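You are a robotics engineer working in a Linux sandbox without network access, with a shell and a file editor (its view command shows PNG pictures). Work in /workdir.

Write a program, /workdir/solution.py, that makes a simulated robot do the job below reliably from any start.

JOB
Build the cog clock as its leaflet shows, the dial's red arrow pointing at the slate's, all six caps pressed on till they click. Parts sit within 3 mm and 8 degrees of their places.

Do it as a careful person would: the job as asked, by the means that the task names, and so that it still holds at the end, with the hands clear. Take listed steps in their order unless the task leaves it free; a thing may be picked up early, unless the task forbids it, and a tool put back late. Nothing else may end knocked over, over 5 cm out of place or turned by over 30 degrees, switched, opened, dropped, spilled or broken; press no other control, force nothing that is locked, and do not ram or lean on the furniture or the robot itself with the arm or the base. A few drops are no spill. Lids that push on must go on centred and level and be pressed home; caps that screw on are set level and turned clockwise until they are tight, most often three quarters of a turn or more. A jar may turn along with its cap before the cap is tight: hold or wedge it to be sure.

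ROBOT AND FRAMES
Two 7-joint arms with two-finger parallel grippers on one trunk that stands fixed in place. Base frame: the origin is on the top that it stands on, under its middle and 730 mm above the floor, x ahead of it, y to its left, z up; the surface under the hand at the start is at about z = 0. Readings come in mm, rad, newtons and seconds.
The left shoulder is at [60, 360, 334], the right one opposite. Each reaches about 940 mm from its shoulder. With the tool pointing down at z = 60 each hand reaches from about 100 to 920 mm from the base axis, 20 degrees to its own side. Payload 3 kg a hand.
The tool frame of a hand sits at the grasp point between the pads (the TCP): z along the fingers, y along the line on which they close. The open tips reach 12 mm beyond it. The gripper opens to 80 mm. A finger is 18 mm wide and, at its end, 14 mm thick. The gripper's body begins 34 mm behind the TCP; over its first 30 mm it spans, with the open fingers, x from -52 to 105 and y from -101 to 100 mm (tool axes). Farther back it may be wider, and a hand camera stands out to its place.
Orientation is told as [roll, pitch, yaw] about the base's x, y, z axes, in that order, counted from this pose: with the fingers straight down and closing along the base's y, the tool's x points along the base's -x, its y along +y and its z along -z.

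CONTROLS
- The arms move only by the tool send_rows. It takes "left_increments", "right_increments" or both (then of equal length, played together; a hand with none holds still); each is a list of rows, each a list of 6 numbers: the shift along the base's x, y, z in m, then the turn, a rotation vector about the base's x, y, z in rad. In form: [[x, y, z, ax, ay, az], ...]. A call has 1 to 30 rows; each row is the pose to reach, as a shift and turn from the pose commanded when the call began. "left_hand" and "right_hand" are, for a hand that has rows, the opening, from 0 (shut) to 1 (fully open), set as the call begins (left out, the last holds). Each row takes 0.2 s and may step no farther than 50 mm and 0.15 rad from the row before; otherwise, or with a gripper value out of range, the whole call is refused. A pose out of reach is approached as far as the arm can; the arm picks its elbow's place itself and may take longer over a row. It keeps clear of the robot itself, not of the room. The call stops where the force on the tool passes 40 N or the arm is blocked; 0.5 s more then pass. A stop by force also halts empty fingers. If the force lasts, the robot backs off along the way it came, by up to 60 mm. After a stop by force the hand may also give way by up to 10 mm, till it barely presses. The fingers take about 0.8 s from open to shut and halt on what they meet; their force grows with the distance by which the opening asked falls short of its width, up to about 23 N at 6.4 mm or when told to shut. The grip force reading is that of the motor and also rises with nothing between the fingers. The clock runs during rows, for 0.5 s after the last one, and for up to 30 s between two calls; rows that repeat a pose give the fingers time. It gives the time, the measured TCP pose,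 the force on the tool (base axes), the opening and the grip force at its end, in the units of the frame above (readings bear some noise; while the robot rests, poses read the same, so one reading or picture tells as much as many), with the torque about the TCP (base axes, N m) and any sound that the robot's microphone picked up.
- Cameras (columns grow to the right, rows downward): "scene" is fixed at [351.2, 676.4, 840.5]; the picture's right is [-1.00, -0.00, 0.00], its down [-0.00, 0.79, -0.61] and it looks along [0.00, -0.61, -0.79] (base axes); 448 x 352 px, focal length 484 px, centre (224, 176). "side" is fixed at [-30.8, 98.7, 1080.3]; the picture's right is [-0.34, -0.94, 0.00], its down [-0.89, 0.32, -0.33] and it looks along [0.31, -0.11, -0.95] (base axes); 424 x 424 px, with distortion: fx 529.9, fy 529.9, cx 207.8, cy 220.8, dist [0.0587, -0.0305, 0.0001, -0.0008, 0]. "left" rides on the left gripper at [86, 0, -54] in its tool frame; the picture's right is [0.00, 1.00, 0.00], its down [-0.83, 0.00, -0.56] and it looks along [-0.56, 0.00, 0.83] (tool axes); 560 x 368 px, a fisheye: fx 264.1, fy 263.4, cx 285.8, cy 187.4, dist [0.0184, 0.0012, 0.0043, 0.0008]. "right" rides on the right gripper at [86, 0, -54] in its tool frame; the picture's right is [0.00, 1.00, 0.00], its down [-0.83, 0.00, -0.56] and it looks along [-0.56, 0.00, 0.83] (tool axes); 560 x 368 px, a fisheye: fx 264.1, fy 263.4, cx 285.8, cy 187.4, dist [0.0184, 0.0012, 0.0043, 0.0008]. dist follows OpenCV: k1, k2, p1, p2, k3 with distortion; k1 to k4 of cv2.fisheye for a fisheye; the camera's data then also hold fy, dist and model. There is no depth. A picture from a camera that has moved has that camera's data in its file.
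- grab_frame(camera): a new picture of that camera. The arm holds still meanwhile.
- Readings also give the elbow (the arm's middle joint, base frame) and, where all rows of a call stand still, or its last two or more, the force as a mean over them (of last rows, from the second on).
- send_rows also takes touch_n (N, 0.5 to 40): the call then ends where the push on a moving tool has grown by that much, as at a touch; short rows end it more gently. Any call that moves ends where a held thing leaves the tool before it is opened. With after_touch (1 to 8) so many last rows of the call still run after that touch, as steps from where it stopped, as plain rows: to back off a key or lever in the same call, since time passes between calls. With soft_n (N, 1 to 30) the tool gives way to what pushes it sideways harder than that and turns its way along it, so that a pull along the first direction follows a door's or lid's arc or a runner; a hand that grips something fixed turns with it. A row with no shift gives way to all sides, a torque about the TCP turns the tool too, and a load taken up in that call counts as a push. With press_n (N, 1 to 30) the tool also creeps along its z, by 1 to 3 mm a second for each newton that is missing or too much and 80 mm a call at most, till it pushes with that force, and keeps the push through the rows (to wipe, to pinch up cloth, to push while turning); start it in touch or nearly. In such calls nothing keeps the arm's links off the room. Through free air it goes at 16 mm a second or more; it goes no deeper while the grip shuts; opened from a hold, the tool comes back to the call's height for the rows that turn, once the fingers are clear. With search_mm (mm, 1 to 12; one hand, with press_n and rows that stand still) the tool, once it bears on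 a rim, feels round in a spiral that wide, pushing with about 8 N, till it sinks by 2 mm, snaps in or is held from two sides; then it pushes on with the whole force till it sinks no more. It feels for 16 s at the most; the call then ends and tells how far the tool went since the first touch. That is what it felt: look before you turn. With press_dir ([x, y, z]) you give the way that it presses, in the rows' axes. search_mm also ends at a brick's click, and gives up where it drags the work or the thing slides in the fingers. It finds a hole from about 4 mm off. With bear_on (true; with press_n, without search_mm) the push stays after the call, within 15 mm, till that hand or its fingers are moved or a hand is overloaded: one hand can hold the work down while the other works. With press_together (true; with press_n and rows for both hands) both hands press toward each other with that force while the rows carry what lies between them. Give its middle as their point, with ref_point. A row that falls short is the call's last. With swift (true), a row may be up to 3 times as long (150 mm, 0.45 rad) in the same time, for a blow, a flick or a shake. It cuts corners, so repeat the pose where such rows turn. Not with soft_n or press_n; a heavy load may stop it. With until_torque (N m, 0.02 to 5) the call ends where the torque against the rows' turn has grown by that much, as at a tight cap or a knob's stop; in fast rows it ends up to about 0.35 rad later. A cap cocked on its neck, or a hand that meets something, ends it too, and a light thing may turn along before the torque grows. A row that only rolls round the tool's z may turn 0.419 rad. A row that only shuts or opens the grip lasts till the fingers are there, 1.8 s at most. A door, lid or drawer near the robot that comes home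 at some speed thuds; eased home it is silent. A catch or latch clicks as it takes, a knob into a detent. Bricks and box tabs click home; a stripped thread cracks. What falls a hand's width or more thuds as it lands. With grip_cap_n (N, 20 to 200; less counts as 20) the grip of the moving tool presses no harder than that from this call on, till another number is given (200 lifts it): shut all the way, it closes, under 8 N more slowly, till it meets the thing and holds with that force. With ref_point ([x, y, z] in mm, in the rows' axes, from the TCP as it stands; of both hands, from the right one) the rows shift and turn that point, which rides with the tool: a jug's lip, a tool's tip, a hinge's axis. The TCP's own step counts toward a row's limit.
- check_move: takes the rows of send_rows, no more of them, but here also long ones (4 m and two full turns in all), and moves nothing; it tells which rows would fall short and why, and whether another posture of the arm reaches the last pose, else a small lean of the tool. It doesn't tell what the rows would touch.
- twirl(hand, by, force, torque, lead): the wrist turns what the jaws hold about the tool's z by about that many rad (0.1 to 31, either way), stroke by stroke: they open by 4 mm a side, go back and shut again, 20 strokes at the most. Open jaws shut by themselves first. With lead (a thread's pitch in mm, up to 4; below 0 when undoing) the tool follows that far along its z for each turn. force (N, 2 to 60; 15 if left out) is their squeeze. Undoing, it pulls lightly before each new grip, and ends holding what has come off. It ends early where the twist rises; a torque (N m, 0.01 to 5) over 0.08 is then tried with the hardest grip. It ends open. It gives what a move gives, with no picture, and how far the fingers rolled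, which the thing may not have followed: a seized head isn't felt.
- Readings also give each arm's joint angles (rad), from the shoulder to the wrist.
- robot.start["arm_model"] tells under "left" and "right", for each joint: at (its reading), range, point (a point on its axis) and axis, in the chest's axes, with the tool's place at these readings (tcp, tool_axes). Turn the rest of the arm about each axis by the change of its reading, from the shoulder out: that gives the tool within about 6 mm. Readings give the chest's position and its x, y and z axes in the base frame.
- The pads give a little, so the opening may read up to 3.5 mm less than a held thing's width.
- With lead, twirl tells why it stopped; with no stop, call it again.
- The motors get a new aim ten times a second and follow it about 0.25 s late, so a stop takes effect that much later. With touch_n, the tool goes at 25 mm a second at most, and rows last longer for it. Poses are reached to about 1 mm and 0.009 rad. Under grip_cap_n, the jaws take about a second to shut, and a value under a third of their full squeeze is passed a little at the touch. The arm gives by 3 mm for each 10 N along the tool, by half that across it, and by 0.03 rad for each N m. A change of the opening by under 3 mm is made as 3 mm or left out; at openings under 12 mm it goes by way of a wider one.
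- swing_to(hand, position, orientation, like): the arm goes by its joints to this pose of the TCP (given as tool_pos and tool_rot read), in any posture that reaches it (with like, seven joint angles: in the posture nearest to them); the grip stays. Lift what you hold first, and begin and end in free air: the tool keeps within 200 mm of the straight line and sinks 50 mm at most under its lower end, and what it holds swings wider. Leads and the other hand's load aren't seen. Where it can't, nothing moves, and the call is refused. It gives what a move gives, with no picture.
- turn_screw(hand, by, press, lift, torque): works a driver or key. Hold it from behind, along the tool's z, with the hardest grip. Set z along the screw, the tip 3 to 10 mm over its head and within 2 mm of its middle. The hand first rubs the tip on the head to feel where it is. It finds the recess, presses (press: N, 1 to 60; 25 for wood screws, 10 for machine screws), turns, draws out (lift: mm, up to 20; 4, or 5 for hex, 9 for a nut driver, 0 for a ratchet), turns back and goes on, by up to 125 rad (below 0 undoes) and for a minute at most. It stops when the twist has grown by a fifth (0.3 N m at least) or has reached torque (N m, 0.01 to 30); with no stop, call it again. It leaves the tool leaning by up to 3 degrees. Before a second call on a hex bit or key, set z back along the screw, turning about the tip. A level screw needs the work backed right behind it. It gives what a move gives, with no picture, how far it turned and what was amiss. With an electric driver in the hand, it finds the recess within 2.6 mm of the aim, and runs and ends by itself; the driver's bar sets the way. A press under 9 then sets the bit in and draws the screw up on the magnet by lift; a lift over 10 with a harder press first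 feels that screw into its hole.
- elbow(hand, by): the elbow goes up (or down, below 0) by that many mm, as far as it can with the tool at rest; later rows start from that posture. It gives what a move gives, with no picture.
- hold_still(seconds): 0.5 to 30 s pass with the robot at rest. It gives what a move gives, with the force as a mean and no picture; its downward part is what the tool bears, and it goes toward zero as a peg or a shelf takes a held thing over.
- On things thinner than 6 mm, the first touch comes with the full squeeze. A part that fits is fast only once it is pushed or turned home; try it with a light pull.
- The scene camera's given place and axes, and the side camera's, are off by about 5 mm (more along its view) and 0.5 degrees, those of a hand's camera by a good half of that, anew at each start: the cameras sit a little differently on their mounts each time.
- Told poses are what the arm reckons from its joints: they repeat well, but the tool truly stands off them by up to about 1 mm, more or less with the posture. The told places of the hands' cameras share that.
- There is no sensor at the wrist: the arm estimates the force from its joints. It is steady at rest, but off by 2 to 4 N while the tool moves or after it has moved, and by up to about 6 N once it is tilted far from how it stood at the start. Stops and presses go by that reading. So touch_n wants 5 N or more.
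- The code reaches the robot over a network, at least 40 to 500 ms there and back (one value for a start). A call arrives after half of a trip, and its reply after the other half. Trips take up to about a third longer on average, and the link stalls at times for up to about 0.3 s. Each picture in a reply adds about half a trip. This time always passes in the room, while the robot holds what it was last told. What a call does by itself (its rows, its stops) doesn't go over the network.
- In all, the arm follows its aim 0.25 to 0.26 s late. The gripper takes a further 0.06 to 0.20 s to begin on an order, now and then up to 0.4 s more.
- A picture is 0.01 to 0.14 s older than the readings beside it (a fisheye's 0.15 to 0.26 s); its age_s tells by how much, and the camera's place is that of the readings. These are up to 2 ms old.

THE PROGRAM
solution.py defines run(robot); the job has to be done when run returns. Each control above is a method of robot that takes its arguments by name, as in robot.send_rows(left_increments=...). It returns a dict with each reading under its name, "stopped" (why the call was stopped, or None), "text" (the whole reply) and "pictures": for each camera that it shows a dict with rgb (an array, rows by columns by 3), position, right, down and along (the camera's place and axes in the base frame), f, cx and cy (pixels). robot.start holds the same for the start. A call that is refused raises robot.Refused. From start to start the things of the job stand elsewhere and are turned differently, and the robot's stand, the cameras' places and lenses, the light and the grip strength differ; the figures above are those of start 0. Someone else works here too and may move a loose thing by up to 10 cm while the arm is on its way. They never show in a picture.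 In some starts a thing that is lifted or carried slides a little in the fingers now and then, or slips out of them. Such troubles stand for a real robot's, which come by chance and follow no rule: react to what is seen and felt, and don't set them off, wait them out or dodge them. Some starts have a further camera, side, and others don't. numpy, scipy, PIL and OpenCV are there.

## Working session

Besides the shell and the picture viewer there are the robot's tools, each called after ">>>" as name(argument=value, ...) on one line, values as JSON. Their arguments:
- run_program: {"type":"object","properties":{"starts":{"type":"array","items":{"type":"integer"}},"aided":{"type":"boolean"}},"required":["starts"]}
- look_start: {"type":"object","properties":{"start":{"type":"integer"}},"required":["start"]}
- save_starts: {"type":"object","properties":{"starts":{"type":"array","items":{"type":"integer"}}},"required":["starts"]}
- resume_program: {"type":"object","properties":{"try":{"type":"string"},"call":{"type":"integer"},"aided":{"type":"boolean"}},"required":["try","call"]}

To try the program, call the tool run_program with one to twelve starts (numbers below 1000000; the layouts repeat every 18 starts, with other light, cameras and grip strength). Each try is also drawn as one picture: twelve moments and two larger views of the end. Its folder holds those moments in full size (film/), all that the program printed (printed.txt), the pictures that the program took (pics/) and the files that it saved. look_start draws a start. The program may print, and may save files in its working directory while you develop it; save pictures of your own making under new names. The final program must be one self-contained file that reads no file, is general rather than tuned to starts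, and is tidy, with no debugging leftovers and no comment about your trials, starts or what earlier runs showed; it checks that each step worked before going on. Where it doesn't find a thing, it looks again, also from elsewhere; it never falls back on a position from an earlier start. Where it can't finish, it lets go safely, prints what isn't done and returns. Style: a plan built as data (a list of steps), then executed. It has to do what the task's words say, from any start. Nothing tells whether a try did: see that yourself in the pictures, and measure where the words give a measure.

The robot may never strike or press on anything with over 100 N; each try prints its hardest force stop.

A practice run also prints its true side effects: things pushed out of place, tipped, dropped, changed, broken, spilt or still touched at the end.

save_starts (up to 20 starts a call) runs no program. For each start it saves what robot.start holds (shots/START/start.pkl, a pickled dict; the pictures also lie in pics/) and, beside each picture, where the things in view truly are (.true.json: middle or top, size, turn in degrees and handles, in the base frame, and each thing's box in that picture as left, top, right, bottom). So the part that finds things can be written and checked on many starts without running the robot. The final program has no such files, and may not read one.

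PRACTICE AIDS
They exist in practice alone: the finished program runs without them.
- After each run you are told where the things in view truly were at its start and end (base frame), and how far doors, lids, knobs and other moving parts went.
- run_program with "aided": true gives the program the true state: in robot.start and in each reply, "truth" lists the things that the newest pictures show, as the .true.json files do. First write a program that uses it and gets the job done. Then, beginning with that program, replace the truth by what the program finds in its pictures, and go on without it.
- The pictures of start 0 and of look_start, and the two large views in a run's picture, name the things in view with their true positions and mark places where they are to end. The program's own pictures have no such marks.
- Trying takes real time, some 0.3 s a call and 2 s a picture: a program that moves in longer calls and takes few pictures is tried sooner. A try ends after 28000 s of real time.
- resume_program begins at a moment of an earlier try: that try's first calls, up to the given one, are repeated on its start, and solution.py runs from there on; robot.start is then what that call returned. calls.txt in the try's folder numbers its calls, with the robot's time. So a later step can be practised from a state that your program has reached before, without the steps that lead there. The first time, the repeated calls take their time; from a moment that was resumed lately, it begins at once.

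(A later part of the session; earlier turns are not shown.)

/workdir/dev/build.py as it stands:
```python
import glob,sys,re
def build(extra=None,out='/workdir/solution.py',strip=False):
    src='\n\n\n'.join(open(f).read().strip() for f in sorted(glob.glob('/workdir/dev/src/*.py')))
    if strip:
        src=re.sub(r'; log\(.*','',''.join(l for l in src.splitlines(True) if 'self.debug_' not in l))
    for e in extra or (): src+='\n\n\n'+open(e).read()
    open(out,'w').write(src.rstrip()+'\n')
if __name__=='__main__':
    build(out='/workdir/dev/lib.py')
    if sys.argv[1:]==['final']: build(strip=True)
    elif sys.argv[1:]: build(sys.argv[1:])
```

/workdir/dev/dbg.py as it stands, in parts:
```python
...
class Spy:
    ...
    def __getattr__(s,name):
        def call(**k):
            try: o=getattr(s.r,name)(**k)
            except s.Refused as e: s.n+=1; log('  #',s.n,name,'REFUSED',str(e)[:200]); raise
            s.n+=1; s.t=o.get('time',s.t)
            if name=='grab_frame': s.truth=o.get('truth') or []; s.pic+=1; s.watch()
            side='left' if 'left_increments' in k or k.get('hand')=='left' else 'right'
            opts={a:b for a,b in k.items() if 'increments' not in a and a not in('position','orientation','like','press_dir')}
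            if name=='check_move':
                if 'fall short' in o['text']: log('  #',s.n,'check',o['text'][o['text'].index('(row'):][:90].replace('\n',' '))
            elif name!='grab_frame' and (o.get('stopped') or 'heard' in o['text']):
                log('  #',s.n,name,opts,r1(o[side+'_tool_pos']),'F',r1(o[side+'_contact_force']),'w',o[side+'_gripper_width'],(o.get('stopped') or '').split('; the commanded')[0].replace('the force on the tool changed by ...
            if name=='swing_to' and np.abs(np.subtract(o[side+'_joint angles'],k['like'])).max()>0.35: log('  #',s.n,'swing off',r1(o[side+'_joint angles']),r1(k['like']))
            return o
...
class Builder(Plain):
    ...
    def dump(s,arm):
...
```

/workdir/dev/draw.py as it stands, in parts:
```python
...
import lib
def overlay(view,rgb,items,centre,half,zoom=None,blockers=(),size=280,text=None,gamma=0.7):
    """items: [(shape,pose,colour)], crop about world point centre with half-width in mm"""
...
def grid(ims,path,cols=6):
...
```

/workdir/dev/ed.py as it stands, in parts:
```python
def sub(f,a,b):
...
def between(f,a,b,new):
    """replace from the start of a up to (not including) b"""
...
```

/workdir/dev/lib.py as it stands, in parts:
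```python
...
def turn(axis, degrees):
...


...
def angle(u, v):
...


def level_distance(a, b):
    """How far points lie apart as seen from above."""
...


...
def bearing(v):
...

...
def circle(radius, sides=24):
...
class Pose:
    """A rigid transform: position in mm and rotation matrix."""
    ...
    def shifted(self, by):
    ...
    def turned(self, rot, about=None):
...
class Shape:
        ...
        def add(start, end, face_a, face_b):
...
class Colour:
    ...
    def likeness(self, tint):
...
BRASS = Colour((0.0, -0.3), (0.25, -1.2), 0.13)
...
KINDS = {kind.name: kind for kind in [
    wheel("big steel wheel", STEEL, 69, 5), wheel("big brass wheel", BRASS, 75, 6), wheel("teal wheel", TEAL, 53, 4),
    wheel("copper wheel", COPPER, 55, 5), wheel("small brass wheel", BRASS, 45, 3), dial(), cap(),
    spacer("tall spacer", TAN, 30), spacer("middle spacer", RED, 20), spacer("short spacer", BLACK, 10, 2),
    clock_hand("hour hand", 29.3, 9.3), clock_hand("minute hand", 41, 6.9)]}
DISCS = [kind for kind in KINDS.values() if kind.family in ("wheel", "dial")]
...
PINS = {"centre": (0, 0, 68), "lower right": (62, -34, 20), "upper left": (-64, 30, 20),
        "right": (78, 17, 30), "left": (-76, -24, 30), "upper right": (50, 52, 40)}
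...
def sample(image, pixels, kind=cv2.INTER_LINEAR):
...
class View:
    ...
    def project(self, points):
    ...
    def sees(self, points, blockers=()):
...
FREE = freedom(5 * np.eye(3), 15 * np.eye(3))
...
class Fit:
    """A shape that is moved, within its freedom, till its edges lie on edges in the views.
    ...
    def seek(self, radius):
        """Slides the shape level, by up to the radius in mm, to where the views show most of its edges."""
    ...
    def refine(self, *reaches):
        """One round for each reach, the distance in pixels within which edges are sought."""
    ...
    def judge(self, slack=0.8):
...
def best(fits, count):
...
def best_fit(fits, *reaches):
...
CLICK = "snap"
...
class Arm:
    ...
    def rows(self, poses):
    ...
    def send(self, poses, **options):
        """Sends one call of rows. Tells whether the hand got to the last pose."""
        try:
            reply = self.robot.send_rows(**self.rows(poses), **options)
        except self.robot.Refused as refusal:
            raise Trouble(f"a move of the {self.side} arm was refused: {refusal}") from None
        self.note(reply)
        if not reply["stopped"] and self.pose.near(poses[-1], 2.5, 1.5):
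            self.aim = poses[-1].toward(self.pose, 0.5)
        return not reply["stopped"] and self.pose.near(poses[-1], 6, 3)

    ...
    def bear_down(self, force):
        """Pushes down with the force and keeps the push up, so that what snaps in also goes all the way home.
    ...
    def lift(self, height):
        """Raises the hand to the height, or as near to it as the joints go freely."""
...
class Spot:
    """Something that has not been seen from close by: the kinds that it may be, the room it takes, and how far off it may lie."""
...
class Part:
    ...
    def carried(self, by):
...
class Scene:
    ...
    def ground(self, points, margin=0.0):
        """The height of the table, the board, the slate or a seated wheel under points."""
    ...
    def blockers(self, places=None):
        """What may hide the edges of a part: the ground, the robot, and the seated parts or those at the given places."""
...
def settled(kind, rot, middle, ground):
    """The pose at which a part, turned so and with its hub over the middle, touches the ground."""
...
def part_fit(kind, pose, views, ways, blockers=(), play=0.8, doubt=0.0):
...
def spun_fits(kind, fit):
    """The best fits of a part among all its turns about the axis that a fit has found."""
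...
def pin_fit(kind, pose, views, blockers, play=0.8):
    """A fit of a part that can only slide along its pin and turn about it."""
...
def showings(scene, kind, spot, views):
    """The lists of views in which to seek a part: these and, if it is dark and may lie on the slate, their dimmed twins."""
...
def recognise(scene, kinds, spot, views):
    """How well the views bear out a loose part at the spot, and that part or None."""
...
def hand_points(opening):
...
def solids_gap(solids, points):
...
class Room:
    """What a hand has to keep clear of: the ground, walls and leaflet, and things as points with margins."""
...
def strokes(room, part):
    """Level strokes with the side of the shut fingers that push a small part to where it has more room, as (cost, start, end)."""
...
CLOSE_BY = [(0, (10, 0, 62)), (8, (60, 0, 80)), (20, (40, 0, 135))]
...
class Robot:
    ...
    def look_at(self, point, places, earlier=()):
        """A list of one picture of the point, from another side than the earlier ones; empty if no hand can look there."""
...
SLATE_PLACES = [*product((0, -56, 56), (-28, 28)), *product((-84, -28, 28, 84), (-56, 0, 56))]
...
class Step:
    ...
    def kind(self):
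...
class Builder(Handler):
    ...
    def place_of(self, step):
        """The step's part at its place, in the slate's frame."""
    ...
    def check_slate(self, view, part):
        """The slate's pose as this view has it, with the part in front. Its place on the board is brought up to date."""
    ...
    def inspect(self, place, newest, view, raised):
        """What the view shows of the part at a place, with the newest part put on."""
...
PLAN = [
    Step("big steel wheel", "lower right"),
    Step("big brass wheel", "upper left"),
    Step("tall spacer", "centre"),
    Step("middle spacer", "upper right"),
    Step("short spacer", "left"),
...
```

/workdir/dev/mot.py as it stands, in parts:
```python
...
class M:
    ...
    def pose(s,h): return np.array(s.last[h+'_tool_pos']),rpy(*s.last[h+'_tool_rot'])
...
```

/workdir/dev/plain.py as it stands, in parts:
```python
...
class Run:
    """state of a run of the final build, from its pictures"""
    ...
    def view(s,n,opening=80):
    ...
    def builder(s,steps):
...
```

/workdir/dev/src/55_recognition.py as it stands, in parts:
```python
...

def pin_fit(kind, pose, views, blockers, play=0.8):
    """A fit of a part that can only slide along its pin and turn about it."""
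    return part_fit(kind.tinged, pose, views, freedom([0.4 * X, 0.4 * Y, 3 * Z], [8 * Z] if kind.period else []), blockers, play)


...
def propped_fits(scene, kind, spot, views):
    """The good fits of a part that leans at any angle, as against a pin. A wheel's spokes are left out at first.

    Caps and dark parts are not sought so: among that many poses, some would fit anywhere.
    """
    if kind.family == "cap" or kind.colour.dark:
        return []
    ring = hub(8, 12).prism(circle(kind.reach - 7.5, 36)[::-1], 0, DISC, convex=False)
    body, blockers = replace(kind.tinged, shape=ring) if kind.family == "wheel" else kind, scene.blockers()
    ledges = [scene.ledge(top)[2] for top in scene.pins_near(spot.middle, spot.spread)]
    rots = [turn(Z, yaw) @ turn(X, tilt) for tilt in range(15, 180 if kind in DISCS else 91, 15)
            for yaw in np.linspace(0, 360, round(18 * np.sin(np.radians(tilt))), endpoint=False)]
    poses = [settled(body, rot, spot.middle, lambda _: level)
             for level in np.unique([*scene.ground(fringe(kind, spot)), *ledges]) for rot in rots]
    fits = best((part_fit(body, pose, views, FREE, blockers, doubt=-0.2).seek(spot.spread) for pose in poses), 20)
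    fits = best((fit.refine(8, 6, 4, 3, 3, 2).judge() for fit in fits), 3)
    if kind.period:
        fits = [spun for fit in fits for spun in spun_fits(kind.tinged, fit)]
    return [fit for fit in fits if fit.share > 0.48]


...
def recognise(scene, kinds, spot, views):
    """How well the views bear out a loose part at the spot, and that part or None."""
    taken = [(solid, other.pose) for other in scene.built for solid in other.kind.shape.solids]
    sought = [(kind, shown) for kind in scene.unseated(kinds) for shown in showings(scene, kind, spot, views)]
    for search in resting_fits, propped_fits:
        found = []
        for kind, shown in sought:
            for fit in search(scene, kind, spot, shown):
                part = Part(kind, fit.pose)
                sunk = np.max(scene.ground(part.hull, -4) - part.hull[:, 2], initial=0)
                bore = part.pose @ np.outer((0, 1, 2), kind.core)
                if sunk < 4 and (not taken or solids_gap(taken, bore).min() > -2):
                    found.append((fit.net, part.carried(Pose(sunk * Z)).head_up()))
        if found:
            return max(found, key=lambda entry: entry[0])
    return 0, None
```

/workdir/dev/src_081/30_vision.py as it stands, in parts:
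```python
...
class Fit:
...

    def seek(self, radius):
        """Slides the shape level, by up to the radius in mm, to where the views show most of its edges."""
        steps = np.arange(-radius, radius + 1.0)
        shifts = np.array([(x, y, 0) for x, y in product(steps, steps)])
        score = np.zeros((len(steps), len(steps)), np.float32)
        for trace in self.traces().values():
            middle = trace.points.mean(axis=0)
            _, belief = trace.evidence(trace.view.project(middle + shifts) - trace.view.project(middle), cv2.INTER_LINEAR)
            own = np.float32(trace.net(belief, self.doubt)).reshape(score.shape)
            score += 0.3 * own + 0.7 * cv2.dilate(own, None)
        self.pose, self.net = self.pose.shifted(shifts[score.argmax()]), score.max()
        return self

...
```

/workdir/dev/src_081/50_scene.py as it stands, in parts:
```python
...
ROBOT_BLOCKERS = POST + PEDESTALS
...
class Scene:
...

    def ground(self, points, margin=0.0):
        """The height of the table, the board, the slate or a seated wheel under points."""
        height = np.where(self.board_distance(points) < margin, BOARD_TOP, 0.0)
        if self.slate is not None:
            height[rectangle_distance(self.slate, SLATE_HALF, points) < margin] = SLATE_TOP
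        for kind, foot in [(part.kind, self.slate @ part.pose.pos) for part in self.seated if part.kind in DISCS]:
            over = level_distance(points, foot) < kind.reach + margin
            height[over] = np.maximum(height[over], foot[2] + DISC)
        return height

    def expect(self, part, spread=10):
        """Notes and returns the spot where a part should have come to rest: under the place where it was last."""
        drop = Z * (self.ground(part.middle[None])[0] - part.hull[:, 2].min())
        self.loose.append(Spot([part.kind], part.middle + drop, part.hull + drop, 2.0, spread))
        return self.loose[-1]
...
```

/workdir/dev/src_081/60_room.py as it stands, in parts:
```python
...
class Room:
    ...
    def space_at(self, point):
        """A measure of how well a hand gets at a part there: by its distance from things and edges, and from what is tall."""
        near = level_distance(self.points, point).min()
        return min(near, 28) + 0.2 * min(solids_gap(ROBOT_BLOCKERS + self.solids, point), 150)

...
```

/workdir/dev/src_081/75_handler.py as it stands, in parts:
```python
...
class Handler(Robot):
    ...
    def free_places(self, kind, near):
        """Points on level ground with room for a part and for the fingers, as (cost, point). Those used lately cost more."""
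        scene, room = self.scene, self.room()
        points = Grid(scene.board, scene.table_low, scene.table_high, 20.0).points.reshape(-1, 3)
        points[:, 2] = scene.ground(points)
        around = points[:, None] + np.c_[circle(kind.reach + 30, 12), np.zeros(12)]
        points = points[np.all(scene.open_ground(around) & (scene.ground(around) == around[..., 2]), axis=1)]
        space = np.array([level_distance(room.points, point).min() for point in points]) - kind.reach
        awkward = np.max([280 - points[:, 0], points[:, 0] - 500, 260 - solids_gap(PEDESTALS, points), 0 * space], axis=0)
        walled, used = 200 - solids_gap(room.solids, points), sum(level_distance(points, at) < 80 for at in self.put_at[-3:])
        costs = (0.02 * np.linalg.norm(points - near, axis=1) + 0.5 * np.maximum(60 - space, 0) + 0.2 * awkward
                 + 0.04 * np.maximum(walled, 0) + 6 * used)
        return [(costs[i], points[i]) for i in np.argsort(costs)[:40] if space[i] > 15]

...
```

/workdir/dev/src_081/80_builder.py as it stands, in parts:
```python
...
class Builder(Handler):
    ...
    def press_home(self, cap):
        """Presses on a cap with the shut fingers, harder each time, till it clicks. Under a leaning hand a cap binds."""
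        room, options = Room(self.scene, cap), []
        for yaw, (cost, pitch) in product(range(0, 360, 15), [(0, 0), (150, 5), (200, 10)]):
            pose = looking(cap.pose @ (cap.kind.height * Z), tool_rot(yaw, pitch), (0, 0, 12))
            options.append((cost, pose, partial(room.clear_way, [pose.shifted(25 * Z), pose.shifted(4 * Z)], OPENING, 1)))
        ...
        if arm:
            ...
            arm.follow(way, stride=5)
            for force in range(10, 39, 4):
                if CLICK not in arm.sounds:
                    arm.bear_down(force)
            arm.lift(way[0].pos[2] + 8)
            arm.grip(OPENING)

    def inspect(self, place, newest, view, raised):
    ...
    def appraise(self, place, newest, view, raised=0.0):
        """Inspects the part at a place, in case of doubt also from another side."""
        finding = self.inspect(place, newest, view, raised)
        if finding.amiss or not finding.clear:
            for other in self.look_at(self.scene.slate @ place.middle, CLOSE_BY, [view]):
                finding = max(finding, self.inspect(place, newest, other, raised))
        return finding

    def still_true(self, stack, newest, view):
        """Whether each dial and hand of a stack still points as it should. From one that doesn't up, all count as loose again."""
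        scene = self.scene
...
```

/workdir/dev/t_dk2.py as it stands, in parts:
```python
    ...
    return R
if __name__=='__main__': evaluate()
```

View /workdir/view/b.png

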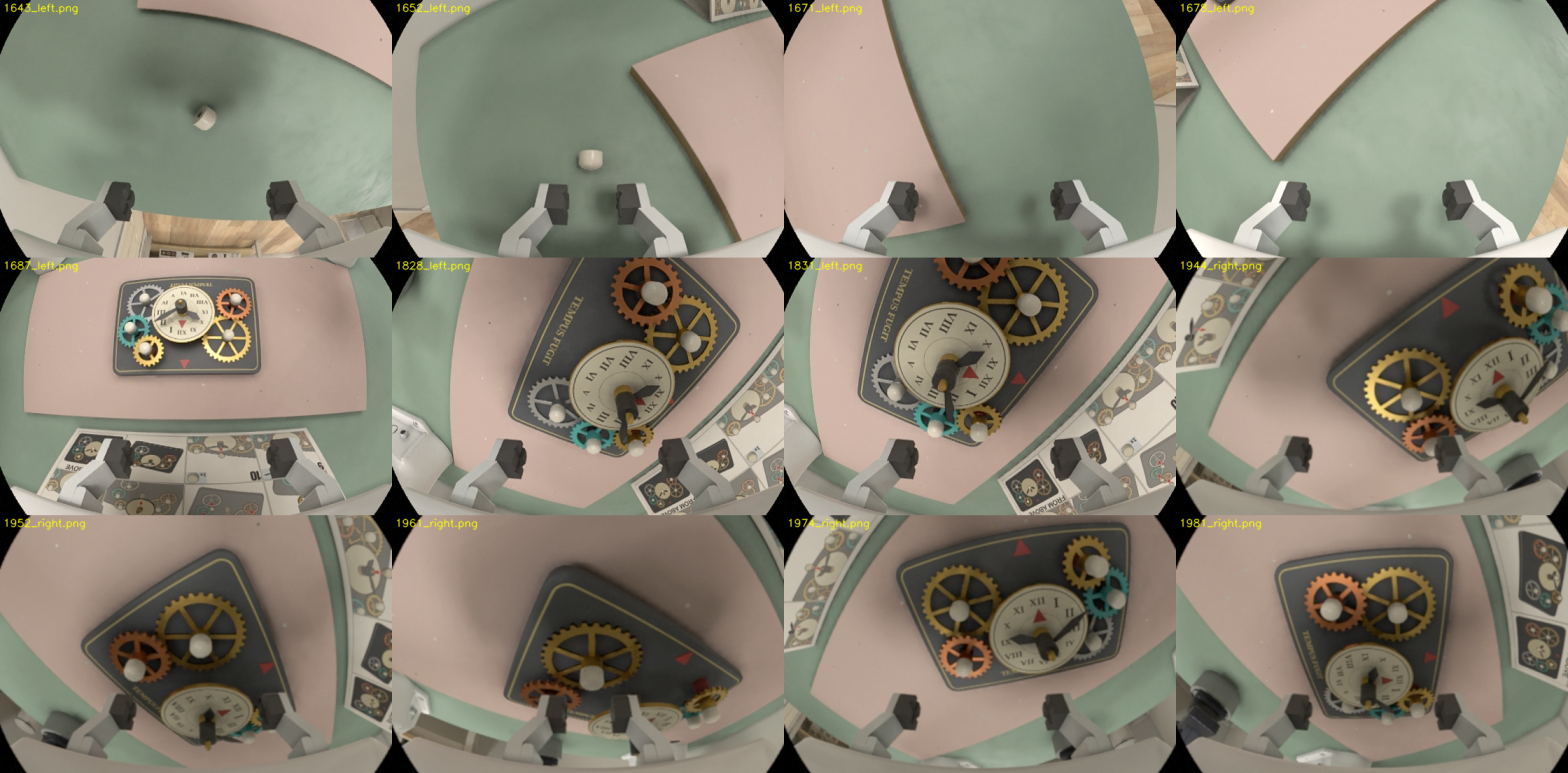

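View /workdir/view/a.png

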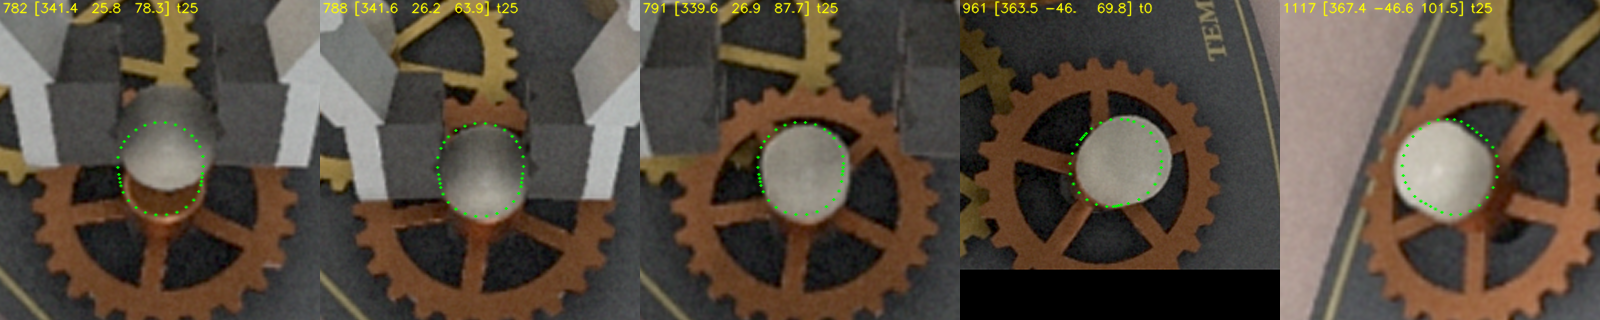

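```bash
cd /workdir/dev && cat > t_81.py <<'EOF'
from plain import *
from draw import *
import time
r=Run('081_start1629'); r.scene.slate=Pose([318,-69,24],turn(Z,-116)); b=r.builder(PLAN[:17]); S=r.scene.seated
for n,o in((1560,27),(1596,27),(1687,80),(1831,80),(1952,80),(1974,80)):
    print(n); v=r.view(n,o)
    for p in S[-2:]: b.inspect(p,S[-1],v,0)
r=Run('081_start1635'); b=r.builder(PLAN[:4]); p=b.place_of(PLAN[4])
for n,o in((310,27),(319,80)): print(n,b.inspect(p,p,r.view(n,o),0))
r=Run('081_start1633'); b=r.builder(PLAN[:14]); k=KINDS['dial']; r.scene.slate=Pose([369,-112,24],turn(Z,-159))
for ns,m,sp in(((1728,1733),[359,-138,29],34),((1728,1733,1771),[344,-135,61],10)):
    V=[r.view(n) for n in ns]; spot=Spot([k],np.array(m,float),None,1,sp)
    for s in resting_fits,propped_fits:
        t=time.time(); F=s(r.scene,k,spot,V); print(s.__name__,[(round(f.net),round(f.share,2),np.round(f.pose@k.core).tolist(),round(f.pose.tilt),round(np.max(r.scene.ground(f.pose@k.hull,-4)-(f.pose@k.hull)[:,2]),1)) for f in best(F,3)],round(time.time()-t))
EOF
python t_81.py
```

```text
1560Traceback (most recent call last):
  File "/workdir/dev/t_81.py", line 7, in <module>
    for p in S[-2:]: b.inspect(p,S[-1],v,0)
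                     ~~~~~~~~~^^^^^^^^^^^^^
  File "/workdir/dev/lib.py", line 2202, in inspect
    seen = self.check_slate(view, newest.carried(scene.slate)) @ place.pose
           ~~~~~~~~~~~~~~~~^^^^^^^^^^^^^^^^^^^^^^^^^^^^^^^^^^^
  File "/workdir/dev/lib.py", line 2125, in check_slate
    raise Trouble("the slate is no longer where it was")
lib.Trouble: the slate is no longer where it was
```

```bash
cd /workdir/dev && cat src/20_shapes.py | sed -n '1,78p'; sed -i 's/ r.scene.slate=Pose(\[318,-69,24\],turn(Z,-116));//; s/,(1974,80))/)/' t_81.py; python t_81.py
```

```text
# ---------------------------------------------------------------- shapes


class Solid:
    """A convex solid, as the planes that bound it."""

    def __init__(self, normals, points):
        self.normals = np.array(normals, float)
        self.offsets = np.einsum("ij,ij->i", self.normals, np.array(points, float))

    @classmethod
    def box(cls, low, high):
        return cls([-X, -Y, -Z, X, Y, Z], [low] * 3 + [high] * 3)

    def distance(self, points):
        return (points @ self.normals.T - self.offsets).max(axis=-1)

    def hides(self, points, eye, shrink=0.15):
        """Which of the points the solid hides from the eye."""
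        start = points @ self.normals.T - self.offsets + shrink
        rate = self.normals @ eye - self.offsets + shrink - start
        crossing = -start / np.where(np.abs(rate) < 1e-9, 1e-9, rate)
        enter = np.where(rate < 0, crossing, 0).max(axis=1)
        leave = np.where(rate < 0, 1, crossing).min(axis=1)
        return np.maximum(enter, 0) < np.minimum(leave, 1)


class Shape:
    """A rigid thing as short pieces of edge, each between two faces, and as convex solids."""

    SMOOTH, CREASE, PAINT, LIGHT_LINE, DARK_LINE = range(5)

    def __init__(self, spacing=2.0):
        self.spacing = spacing
        self.solids = []
        self.points, self.along, self.face_a, self.face_b = (np.zeros((0, 3)) for _ in range(4))
        self.style = np.zeros(0, int)

    def edge(self, start, end, face_a, face_b, style):
        """For paint, face_a is the surface's normal and face_b points to the darker side."""
        start, end = np.array(start, float), np.array(end, float)
        n = max(1, round(np.linalg.norm(end - start) / self.spacing))
        step = (end - start) / n
        self.points = np.vstack([self.points, start + np.outer(np.arange(n) + 0.5, step)])
        self.along = np.vstack([self.along, np.tile(step, (n, 1))])
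        self.face_a = np.vstack([self.face_a, np.tile(face_a, (n, 1))])
        self.face_b = np.vstack([self.face_b, np.tile(face_b, (n, 1))])
        self.style = np.r_[self.style, [style] * n]

    def stack(self, outline, layers, convex=True):
        """A body swept from an anticlockwise outline through layers of (scale, height)."""
        rings = np.array([np.c_[np.array(outline) * scale, [z] * len(outline)] for scale, z in layers])
        ahead = np.roll(rings, -1, axis=1)
        sides = unit(np.cross(ahead[:-1] - rings[:-1], rings[1:] - rings[:-1]))
        faces = np.concatenate([[[-Z] * len(outline)], sides, [[Z] * len(outline)]])

        def add(start, end, face_a, face_b):
            self.edge(start, end, face_a, face_b, self.CREASE if angle(face_a, face_b) > 50 else self.SMOOTH)

        for k, i in product(range(len(rings)), range(len(outline))):
            add(rings[k, i], ahead[k, i], faces[k, i], faces[k + 1, i])
            if k < len(sides):
                add(rings[k, i], rings[k + 1, i], sides[k, i - 1], sides[k, i])
        if convex:
            self.solids.append(Solid([-Z, Z, *sides.reshape(-1, 3)], [rings[0, 0], rings[-1, 0], *rings[:-1].reshape(-1, 3)]))
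        return self

    def prism(self, outline, low, high, convex=True):
        return self.stack(outline, [(1, low), (1, high)], convex)

    def paint(self, outline, z, normal=Z, style=PAINT):
        """A drawn line on a flat face, or the border of a patch or hole that is dark on the outline's left."""
        ring = np.c_[outline, [z] * len(outline)]
        for start, end in zip(ring, np.roll(ring, -1, axis=0)):
            self.edge(start, end, normal, unit(np.cross(Z, end - start)), style)
        return self


1560
    hour hand sh0.70 d[-0.1 -0.  -0.6] dyaw -0.4 f64
    minute hand sh0.21 d[ 0.1 -0.2  0.2] dyaw 97.2 f48
1596
    hour hand sh0.84 d[-0.1 -0.2 -0.4] dyaw -0.8 f81
    minute hand sh0.61 d[-0.  -0.2 -0.7] dyaw -1.0 f371
1687
    hour hand sh0.69 d[-0.  -0.  -0.3] dyaw -1.2 f21
    minute hand sh0.71 d[ 0.1 -0.  -0.5] dyaw -0.5 f55
1831
    hour hand sh0.70 d[-0.1 -0.1  0.1] dyaw -0.5 f147
    minute hand sh0.43 d[-0.1 -0.  -0.5] dyaw -0.8 f128
1952
    hour hand sh0.51 d[-0.1  0.   0.2] dyaw -0.5 f34
    minute hand sh0.44 d[ 0.1  0.1 -0.2] dyaw -1.2 f34
    short spacer sh0.25 d[ 0.2 -0.1 -2. ] dyaw 0.0 f25
310 Finding(clear=np.False_, share=np.float64(0.2463885708941442), high=np.float64(-1.9811033523084838), turned=np.float64(0.0))
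    short spacer sh0.17 d[0.1 0.  1. ] dyaw 0.0 f13
319 Finding(clear=np.False_, share=np.float64(0.16736011833111702), high=np.float64(1.0028341251550543), turned=np.float64(0.0))
resting_fits [] 9
propped_fits [] 176
resting_fits [] 3
propped_fits [] 29
```

```bash
cd /workdir/dev && cat > t_81.py <<'EOF'
from plain import *
from draw import *
import time
ims=[]
r=Run('081_start1629'); b=r.builder(PLAN[:17]); k=KINDS['cap']
V=[r.view(n) for n in(1944,1952)]; m=V[0].tool@[10,0,62]; print(m,V[1].tool@[10,0,62],r.scene.slate@PINS['upper left'])
for x,y in SLATE_PLACES:
    c=r.scene.slate@[x,y,6]
    if level_distance(c,m)<30:
        net,p=recognise(r.scene,[k],Spot([k],c,None,1,34),V); print(c,net,p and (p.middle,p.pose.tilt))
        if p: ims+=[overlay(v,v.rgb,[(k.shape,p.pose,(0,255,0))],p.middle,40) for v in V+[r.view(1961)]]
r=Run('081_start1633'); b=r.builder(PLAN[:14]); kind=KINDS['dial']; scene=r.scene; scene.slate=Pose([369,-112,24],turn(Z,-159))
views=[r.view(n) for n in(1728,1733,1771)]; spot=Spot([kind],np.array([344.,-135,61]),None,1,10); blockers=scene.blockers()
rots = [turn(Z, yaw) @ turn(X, tilt) for tilt in range(45, 80, 15) for yaw in np.linspace(0, 360, round(18 * np.sin(np.radians(tilt))), endpoint=False)]
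poses = [settled(kind, rot, spot.middle, lambda _: 24) for rot in rots]
fits = best((part_fit(kind, pose, views, FREE, blockers, doubt=-0.2).seek(spot.spread) for pose in poses), 20)
for f in fits[:5]: print('seek',round(f.net),np.round(f.pose@kind.core,1),round(f.pose.tilt),round(bearing(f.pose.axis)))
fits = best((fit.refine(8, 6, 4, 3, 3, 2).judge() for fit in fits), 3)
for f in fits: print('ref',round(f.net),round(f.share,2),np.round(f.pose@kind.core,1),round(f.pose.tilt),round(bearing(f.pose.axis)))
fits = [spun for fit in fits for spun in spun_fits(kind, fit)]
for f in best(fits,3): print('spun',round(f.net),round(f.share,2),np.round(f.pose@kind.core,1),round(f.pose.tilt),round(bearing(f.pose.axis)))
f=best(fits,1)[0]
ims+=[overlay(v,v.rgb,[(kind.shape,f.pose,(0,255,0))],spot.middle,60,blockers=blockers) for v in views]
grid(ims,'/workdir/view/a.png',3)
EOF
python t_81.py
```

```text
[369.97503193  78.25816056  33.09617679] [341.20804175  60.48435632  35.51095139] [344.55190117  62.26338977  44.        ]
[370.45217433  82.39237013  30.        ] 12.537908429397458 (array([342.13773602,  60.87022806,  36.91710521]), np.float64(86.38856736040158))
seek 691 [ 349.  -145.    59.4] 45 -145
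seek 615 [ 348.  -138.    65.1] 60 -135
seek 490 [ 343.  -144.    65.1] 60 -158
seek 448 [ 339.  -137.    59.4] 45 -118
seek 350 [ 338.  -143.    65.1] 60 -113
ref 300 0.31 [ 349.1 -144.4   59.5] 46 -147
ref 291 0.28 [ 346.1 -137.3   62. ] 59 -136
ref 203 0.3 [ 342.8 -142.1   66. ] 60 -157
spun 415 0.34 [ 345.8 -137.3   61. ] 57 -137
spun 412 0.34 [ 345.7 -137.3   61. ] 58 -136
spun 383 0.32 [ 345.7 -137.2   61. ] 58 -136
```

View /workdir/view/a.png

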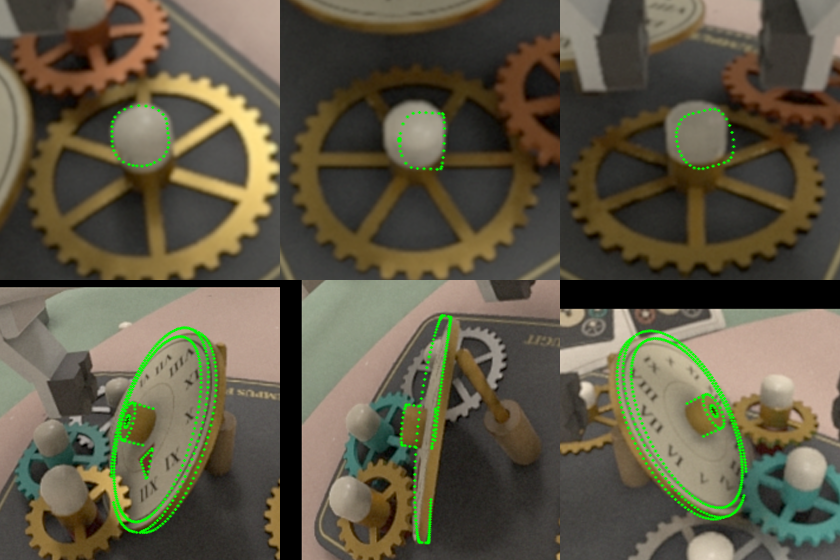

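```bash
cd /workdir/dev && cat > t_sp.py <<'EOF'
from plain import *
from multiprocessing import Pool
k=KINDS['short spacer']
def cues(b,place,v):
    sc=b.scene; seen=b.check_slate(v,place.carried(sc.slate))@place.pose; out=[]
    for shown in showings(sc,k,Spot([k],sc.slate@place.middle,None,1),[v]):
        if shown[0].dim: shown[0].blockers=v.blockers
        f=pin_fit(k,seen,shown,sc.blockers(),play=0).refine(6,4,3,2,2).judge(); out+=[f.share,(f.pose.pos-seen.pos)[2]]
    pts=seen@np.outer([2,4,6,12,14,16,20],Z)
    return out+list(replace(BRASS,margin=0.2).likeness(sample(v.tint,v.project(pts))))+[angle(v.pose.pos-seen.pos,Z)]
def one(name):
    r=Run(name); N=[int(f.split('/')[-1].split('_')[0]) for f in r.F]; rows=[]; s0=r.scene.slate
    T={n:r.view(n).tool for n in N if n<900}
    for i in(4,5):
        r.scene.slate=s0; b=r.builder(PLAN[:i]); place=b.place_of(PLAN[i]); foot=s0@place.pose.pos
        near=[n for n in T if level_distance(T[n]@[0,0,11],foot)<9]
        low=[n for n in near if T[n].pos[2]<46]
        for n in low:
            j=N.index(n)
            for m,o,tag in((N[j+1],27,'A'),(N[j+2],80,'B')):
                v=r.view(m,o)
                if (tag=='A' and T.get(m) and level_distance(T[m].pos,T[n].pos)<5) or (tag=='B' and level_distance(v.tool@[10,0,62],foot)<9):
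                    try: rows.append((name,m,tag,cues(b,place,v)))
                    except Trouble: pass
        if low:
            r.scene.slate=s0; c=0
            for m in [m for m in T if 60<m<near[0] and np.linalg.norm(T[m].pos-foot)<110][::-1]:
                v=r.view(m,27)
                if c<2 and v.sees(foot+np.c_[circle(9,6),[5]*6],r.scene.blockers()).all():
                    try: rows.append((name,m,'bare',cues(b,place,v))); c+=1
                    except Trouble: pass
    return rows
if __name__=='__main__':
    names=sorted(d.split('/')[-1] for p in('076','077','081') for d in glob.glob(f'/workdir/runs/{p}_*'))
    with Pool(2) as P: R=sum(P.map(one,names,1),[])
    pickle.dump(R,open('/tmp/sp.pkl','wb'))
    np.set_printoptions(precision=2,suppress=True,linewidth=200)
    for tag in('A','B','bare'):
        M=np.array([c for _,_,t,c in R if t==tag]); print(tag,len(M)); print(np.percentile(M,[0,5,25,50,75,95,100],axis=0))
    for row in sorted([x for x in R if x[2]!='bare'],key=lambda x:x[3][0])[:14]: print(row[:3],np.array(row[3]))
EOF
time python t_sp.py
```

```text
A 47
[[ 0.23 -1.98  0.23 -1.97  0.08  0.07  0.11  0.58  0.93  0.36  0.98 17.15]
 [ 0.32 -1.2   0.3  -1.57  0.09  0.12  0.29  0.93  0.98  0.95  0.98 17.54]
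 [ 0.41 -0.61  0.39 -0.79  0.16  0.27  0.93  1.    1.    1.    1.   18.9 ]
 [ 0.45 -0.28  0.44 -0.33  0.26  0.9   1.    1.    1.    1.    1.   27.52]
 [ 0.51 -0.02  0.51 -0.03  0.93  1.    1.    1.    1.    1.    1.   28.87]
 [ 0.56  0.57  0.55  0.35  1.    1.    1.    1.    1.    1.    1.   45.3 ]
 [ 0.63  1.37  0.64  0.77  1.    1.    1.    1.    1.    1.    1.   46.77]]
B 4
[[ 0.16 -1.27  0.13 -1.    0.33  1.    0.99  1.    1.    1.    1.    7.77]
 [ 0.16 -1.12  0.13 -0.99  0.43  1.    0.99  1.    1.    1.    1.   11.09]
 [ 0.17 -0.55  0.14 -0.95  0.83  1.    1.    1.    1.    1.    1.   24.34]
 [ 0.25  0.35  0.25 -0.53  1.    1.    1.    1.    1.    1.    1.   31.21]
 [ 0.35  1.05  0.37 -0.01  1.    1.    1.    1.    1.    1.    1.   32.63]
 [ 0.39  1.17  0.39  0.26  1.    1.    1.    1.    1.    1.    1.   32.82]
 [ 0.4   1.2   0.39  0.32  1.    1.    1.    1.    1.    1.    1.   32.87]]
bare 90
[[ 0.02 -2.13  0.02 -2.44  0.05  0.06  0.05  0.06  0.04  0.06  0.07  3.26]
 [ 0.08 -1.27  0.07 -1.69  0.85  0.93  0.91  0.96  0.94  0.95  0.96  4.45]
 [ 0.11 -0.39  0.1  -0.75  0.99  0.99  0.99  1.    1.    1.    1.   12.01]
 [ 0.14  0.02  0.12 -0.22  1.    1.    1.    1.    1.    1.    1.   25.26]
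 [ 0.17  0.53  0.15  0.46  1.    1.    1.    1.    1.    1.    1.   38.22]
 [ 0.21  1.51  0.18  2.17  1.    1.    1.    1.    1.    1.    1.   52.03]
 [ 0.24  3.55  0.25  4.6   1.    1.    1.    1.    1.    1.    1.   65.35]]
('077_start1625', 551, 'B') [ 0.16 -0.31  0.13 -0.93  1.    1.    1.    1.    1.    1.    1.   29.86]
('081_start1635', 319, 'B') [ 0.17  1.    0.14  0.32  1.    1.    0.99  1.    1.    1.    1.   32.55]
('077_start1625', 542, 'A') [ 0.23  1.37  0.23 -0.86  0.16  0.25  0.94  1.    1.    1.    1.   19.26]
('081_start1635', 310, 'A') [ 0.25 -1.98  0.35 -1.97  0.17  0.16  0.23  0.58  1.    1.    1.   46.77]
('081_start1629', 452, 'A') [ 0.32  0.04  0.34 -0.01  0.15  0.22  0.73  1.    1.    1.    1.   45.32]
('077_start1616', 454, 'A') [ 0.33 -0.3   0.3  -0.37  0.24  0.86  1.    1.    1.    0.99  1.   27.54]
('077_start1616', 462, 'B') [ 0.34 -1.27  0.37 -1.    0.33  1.    1.    1.    1.    1.    1.   32.87]
('077_start1620', 336, 'A') [ 0.35 -0.52  0.43  0.17  0.12  0.31  0.93  1.    1.    1.    1.   44.5 ]
('077_start1621', 301, 'A') [ 0.35 -0.66  0.41 -0.3   0.32  0.64  0.99  1.    0.93  0.94  1.   28.74]
('077_start1614', 393, 'A') [ 0.36 -1.02  0.36 -1.15  0.16  0.96  1.    1.    1.    1.    1.   29.  ]
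('077_start1622', 465, 'A') [ 0.37 -0.16  0.41 -0.03  0.18  0.24  0.55  0.99  1.    1.    1.   45.3 ]
('081_start1629', 461, 'B') [ 0.4   1.2   0.39 -0.12  1.    1.    1.    1.    1.    1.    1.    7.77]
('077_start1620', 437, 'A') [ 0.4  -0.2   0.43 -0.21  0.19  0.77  1.    1.    1.    1.    1.   27.34]
('077_start1623', 384, 'A') [ 0.4  -0.32  0.42 -0.27  0.2   0.45  1.    1.    0.99  0.93  0.99 28.29]
real	1m34.187s
user	2m39.700s
sys	0m4.650s
```

```bash
cd /workdir/dev && cat > e1.py <<'EOF'
from ed import *
sub('55_recognition.py','solids_gap(taken, bore).min() > -2):','all(solids_gap(taken, bore) > (-2, 2.5, -2))):')
between('80_builder.py','        """Inspects the part at a place, in case','        return finding\n','''        """Inspects the part at a place, in case of doubt also from another side.

        A dark spacer has to show from both sides, since from one it looks much the same if it lies beside its pin.
        """
        finding, faint = self.inspect(place, newest, view, raised), place.kind is KINDS["short spacer"]
        if faint or finding.amiss or not finding.clear:
            for other in self.look_at(self.scene.slate @ place.middle, CLOSE_BY, [view]):
                finding = (min if faint else max)(finding, self.inspect(place, newest, other, raised))
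''')
between('80_builder.py','            for force in range(10, 39, 4):','            arm.lift(way[0]','''            for force in range(10, 39, 4):
                if CLICK in arm.sounds:
                    break
                arm.bear_down(force)
            arm.bear_down(min(force, 22))
''')
sub('80_builder.py','''        """Presses on a cap with the shut fingers, harder each time, till it clicks. Under a leaning hand a cap binds."""''','''        """Presses on a cap with the shut fingers, harder each time till it clicks, then once more. A leaning hand binds it."""''')
sub('55_recognition.py','''def pin_fit(''','''def shaken(fit):
    """The fit, or a better one a little off it: a fit may catch on the wrong one of edges that run side by side."""
    pose = fit.pose
    poses = [pose.shifted(3 * way) for way in (*pose.rot.T, *-pose.rot.T)]
    poses += [pose.turned(turn(way, degrees)) for way in pose.rot.T[:2] for degrees in (-5, 5)]
    others = [Fit(fit.shape, other, fit.views, FREE, fit.blockers, fit.colour, fit.play, fit.doubt) for other in poses]
    other = best_fit(others, 5, 4, 3, 3, 2, 2)
    return shaken(other) if other.net > fit.net + 20 else fit


def pin_fit(''')
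sub('55_recognition.py','''    return [fit for fit in fits if fit.share > 0.48]''','''    return [fit for fit in fits + [shaken(*best(fits, 1))] if fit.share > 0.48]''')
EOF
python e1.py && rm e1.py && cd .. && cat > dev/x_resume.py <<'EOF'
DONE = PLAN[:5]
PLAN[:] = PLAN[5:6]
Sound = Builder
class Builder(Sound):
    primed = False
    def take_stock(s):
        super().take_stock()
        if not s.primed:
            s.primed = True
            for step in DONE:
                s.scene.seated.append(s.place_of(step))
EOF
python dev/build.py dev/dbg.py dev/x_resume.py; grep grab runs/081_start1630/calls.txt | tail -13 | tr '\n' ';'; awk '$1>=318 && $1<=352' runs/081_start1630/calls.txt | sed 's/ s / /; s/send_rows/s/; s/check_move/c/' | tr '\n' ';'; cd dev; cat > t_81.py <<'EOF'
from plain import *
import time
r=Run('081_start1633'); b=r.builder(PLAN[:14]); k=KINDS['dial']; r.scene.slate=Pose([369,-112,24],turn(Z,-159))
for n in(1495,1502,1637,1644): print(n,np.round(r.view(n).tool@[10,0,62]))
for ns,m,sp in(((1728,1733),[349,-138,29],10),((1728,1771),[349,-138,29],10),((1728,1733,1771),[344,-135,61],10)):
    V=[r.view(n) for n in ns]; spot=Spot([k],np.array(m,float),None,1,sp)
    t=time.time(); F=propped_fits(r.scene,k,spot,V); print([(round(f.net),round(f.share,2),np.round(f.pose@k.core).tolist(),round(f.pose.tilt),round(np.max(r.scene.ground(f.pose@k.hull,-4)-(f.pose@k.hull)[:,2]),1)) for f in best(F,3)],round(time.time()-t))
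r=Run('081_start1630'); b=r.builder(PLAN[:5]); k=KINDS['short spacer']
net,p=recognise(r.scene,[k],Spot([k],np.array([182,313,5.]),None,1),[r.view(338),r.view(345)]); print(net,p.middle,p.pose.axis)
room=Room(r.scene); seen=set()
for c,s,e in sorted(strokes(room,p),key=lambda x:x[0]):
    d=tuple(np.round(e.pos-s.pos)[:2])
    if d not in seen: seen.add(d); print(round(c,1),d,round((s@hand_points(0))[:,2].min(),1))
EOF
python t_81.py | sed 's/np.float64//g'
```

```text
277 417.2 s grab_frame;284 425.2 s grab_frame;296 441.6 s grab_frame;303 450.2 s grab_frame;334 498.2 s grab_frame;341 506.5 s grab_frame;348 517.0 s grab_frame;355 538.8 s grab_frame;362 547.1 s grab_frame;367 562.5 s grab_frame;381 598.0 s grab_frame;388 607.2 s grab_frame;397 620.6 s grab_frame;318 474.7 s;319 476.3 s;320 478.8 s;321 481.0 s;322 482.8 s;323 484.7 s;324 485.0 c;325 487.8 swing_to;326 488.1 c;327 490.0 swing_to;328 491.9 swing_to;329 492.2 c;330 494.0 swing_to;331 494.3 c;332 496.2 s;333 498.0 s;334 498.2 grab_frame;335 498.9 c;336 500.6 s;337 502.6 swing_to;338 502.9 c;339 504.5 s;340 506.2 s;341 506.5 grab_frame;342 508.9 c;343 510.4 s;344 512.9 swing_to;345 513.2 c;346 515.2 s;347 516.8 s;348 517.0 grab_frame;349 531.1 c;350 533.0 s;351 534.8 swing_to;352 535.1 c;1495 [ 369. -113.   29.]
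1502 [ 369. -113.   30.]
1637 [176.  33.   4.]
1644 [177.  32.   4.]
[] 20
[(858, (0.65), [345.0, -137.0, 62.0], 51, (22.1))] 22
[] 28
41.42012519819728 [182.04861954 312.04958839   8.233469  ] [0.99620264 0.0659015  0.05689712]
-34.6 ((-31.0), (-54.0)) 12.8
-28.4 ((-44.0), (-44.0)) 12.8
-27.5 ((-16.0), (-60.0)) 12.8
-24.9 ((-22.0), (0.0)) 12.8
-24.2 ((-21.0), (-6.0)) 12.8
-23.2 ((-21.0), (6.0)) 12.8
-22.2 ((-54.0), (-31.0)) 12.8
-21.4 ((-19.0), (-11.0)) 12.8
-19.3 ((-19.0), (11.0)) 12.8
-16.7 ((-16.0), (-16.0)) 12.8
-16.4 ((-60.0), (-16.0)) 12.8
-16.3 ((-31.0), (54.0)) 12.8
-13.7 ((-16.0), (16.0)) 12.8
-11.6 ((-44.0), (44.0)) 12.8
-11.4 ((-62.0), (0.0)) 12.8
-10.7 ((-11.0), (-19.0)) 12.8
-9.4 ((-16.0), (60.0)) 12.8
-9.2 ((-54.0), (31.0)) 12.8
-8.4 ((-60.0), (16.0)) 12.8
-7.0 ((-11.0), (19.0)) 12.8
-3.1 ((-6.0), (-21.0)) 12.8
```

```bash
cd /workdir/dev && cat > e1.py <<'EOF'
from ed import *
sub('30_vision.py','''    def seek(self, radius):''','''    def seek(self, radius, step=1.0):''')
sub('30_vision.py','steps = np.arange(-radius, radius + 1.0)','steps = np.arange(-radius, radius + 1.0, step)')
sub('55_recognition.py','''    fits = best((part_fit(body, pose, views, FREE, blockers, doubt=-0.2).seek(spot.spread) for pose in poses), 20)
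''','''    step = 2 if kind in DISCS and spot.spread > 20 else 1
    fits = best((part_fit(body, pose, views, FREE, blockers, doubt=-0.2).seek(spot.spread, step) for pose in poses), 20)
''')
sub('50_scene.py','''    def ground(self, points, margin=0.0):
        """The height of the table, the board, the slate or a seated wheel under points."""
''','''    def bare_ground(self, points, margin=0.0):
        """The height of the table, the board or the slate under points."""
''')
sub('50_scene.py','''        for kind, foot in [(part.kind, self.slate''','''        return height

    def ground(self, points, margin=0.0):
        """The height of the bare ground, or of a seated wheel above it."""
        height = self.bare_ground(points, margin)
        for kind, foot in [(part.kind, self.slate''')
sub('55_recognition.py','    for search in resting_fits, propped_fits:','    for search, ground in (resting_fits, scene.ground), (propped_fits, scene.bare_ground):')
sub('55_recognition.py','sunk = np.max(scene.ground(part.hull, -4)','sunk = np.max(ground(part.hull, -4)')
sub('60_room.py','''        near = level_distance(self.points, point).min()
        return min(near, 28) + 0.2 * min(solids_gap(ROBOT_BLOCKERS + self.solids, point), 150)''','''        near, tall = level_distance(self.points, point).min(), solids_gap(ROBOT_BLOCKERS + self.solids, point)
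        return min(near, 28) + np.interp(tall, (0, 50, 150), (-50, 10, 30))''')
sub('75_handler.py','''        walled, used = 200 - solids_gap(room.solids, points), sum(level_distance(points, at) < 80 for at in self.put_at[-3:])
''','''        walled, brink = 200 - solids_gap(room.solids, points), 330 - scene.table_high[1] + (scene.board.inv @ points)[:, 1]
        used = sum(level_distance(points, at) < 80 for at in self.put_at[-3:])
''')
sub('75_handler.py','+ 0.04 * np.maximum(walled, 0) + 6 * used)','+ 0.04 * np.maximum(walled, 0) + 0.04 * np.maximum(brink, 0) + 6 * used)')
sub('75_handler.py','''        """Points on level ground with room for a part and for the fingers, as (cost, point). Those used lately cost more."""''','''        """Points on level ground with room for a part and for the fingers, as (cost, point).

        Those used lately cost more, and so do those by the table's open side, over which a part could roll.
        """''')
EOF
python e1.py && rm e1.py && cd .. && python dev/build.py dev/dbg.py dev/x_resume.py; cd dev; cat > t_81.py <<'EOF'
from plain import *
import time
r=Run('081_start1633'); b=r.builder(PLAN[:14]); k=KINDS['dial']; r.scene.slate=Pose([369,-112,24],turn(Z,-159)); print(r.scene.table_low,r.scene.table_high,r.scene.board_half)
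for ns,m,sp in(((1495,1502),[369,-113,29],40),((1728,1733),[359,-138,29],34),((1740,1743),[379,-86,29],34)):
    V=[r.view(n) for n in ns]; spot=Spot([k],np.array(m,float),None,1,sp)
    t=time.time(); net,p=recognise(r.scene,[k],spot,V); print(ns,net,p and (p.middle,p.pose.tilt),round(time.time()-t),flush=True)
EOF
python t_81.py > /tmp/t81.txt 2>&1 &
```

```text
(no output)
```

>>> resume_program(try="081_start1630", call=303, aided=true)

```text
start 1630: the program ran to its end; ended at 855 s after 281 calls; force stops 0; side effects: none; picture: runs/082_start1630/film.png
truly, at the start (base frame, mm): slate plaque middle [397.0, -93.0, 52.0], turned 12.0 degrees; big brass wheel middle [344.0, 86.0, 18.0], turned 6.0 degrees; copper wheel middle [497.0, 187.0, 18.0], turned 2.0 degrees; short spacer middle [182.0, 313.0, 8.0], turned 94.0 degrees; big steel wheel middle [523.0, -344.0, 17.0], turned -45.0 degrees; teal wheel middle [422.0, -323.0, 18.0], turned 119.0 degrees; short spacer middle [257.0, 288.0, 17.0], turned 127.0 degrees; small brass wheel middle [353.0, 267.0, 18.0], turned 19.0 degrees; middle spacer middle [290.0, 403.0, 10.0], turned -54.0 degrees; tall spacer middle [299.0, 301.0, 27.0], turned 78.0 degrees; clock dial middle [307.0, -277.0, 18.0], turned 92.0 degrees; hour hand middle [237.0, 97.0, 17.0], turned -40.0 degrees; minute hand middle [136.0, -55.0, 5.0], turned 127.0 degrees; pearl cap middle [125.0, 136.0, 6.0], turned -97.0 degrees; pearl cap middle [205.0, -188.0, 18.0], turned 77.0 degrees; pearl cap middle [260.0, 231.0, 18.0], turned 53.0 degrees
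truly, at the end (base frame, mm): slate plaque middle [395.0, -95.0, 52.0], turned 12.0 degrees; big brass wheel middle [326.0, -79.0, 30.0], turned -48.0 degrees; copper wheel middle [497.0, 187.0, 18.0], turned 2.0 degrees; short spacer middle [468.0, -62.0, 29.0], turned 17.0 degrees; big steel wheel middle [463.0, -115.0, 30.0], turned 84.0 degrees; teal wheel middle [422.0, -323.0, 18.0], turned 119.0 degrees; short spacer middle [326.0, -134.0, 29.0], turned 76.0 degrees; small brass wheel middle [353.0, 267.0, 18.0], turned 19.0 degrees; middle spacer middle [433.0, -34.0, 34.0], turned -40.0 degrees; tall spacer middle [395.0, -95.0, 39.0], turned 81.0 degrees; clock dial middle [307.0, -277.0, 18.0], turned 92.0 degrees; hour hand middle [237.0, 97.0, 17.0], turned -40.0 degrees; minute hand middle [136.0, -55.0, 5.0], turned 127.0 degrees; pearl cap middle [125.0, 136.0, 6.0], turned -97.0 degrees; pearl cap middle [205.0, -188.0, 18.0], turned 77.0 degrees; pearl cap middle [260.0, 231.0, 18.0], turned 53.0 degrees
short spacer: the short spacer slipped out of the fingers
The clock is built.
```

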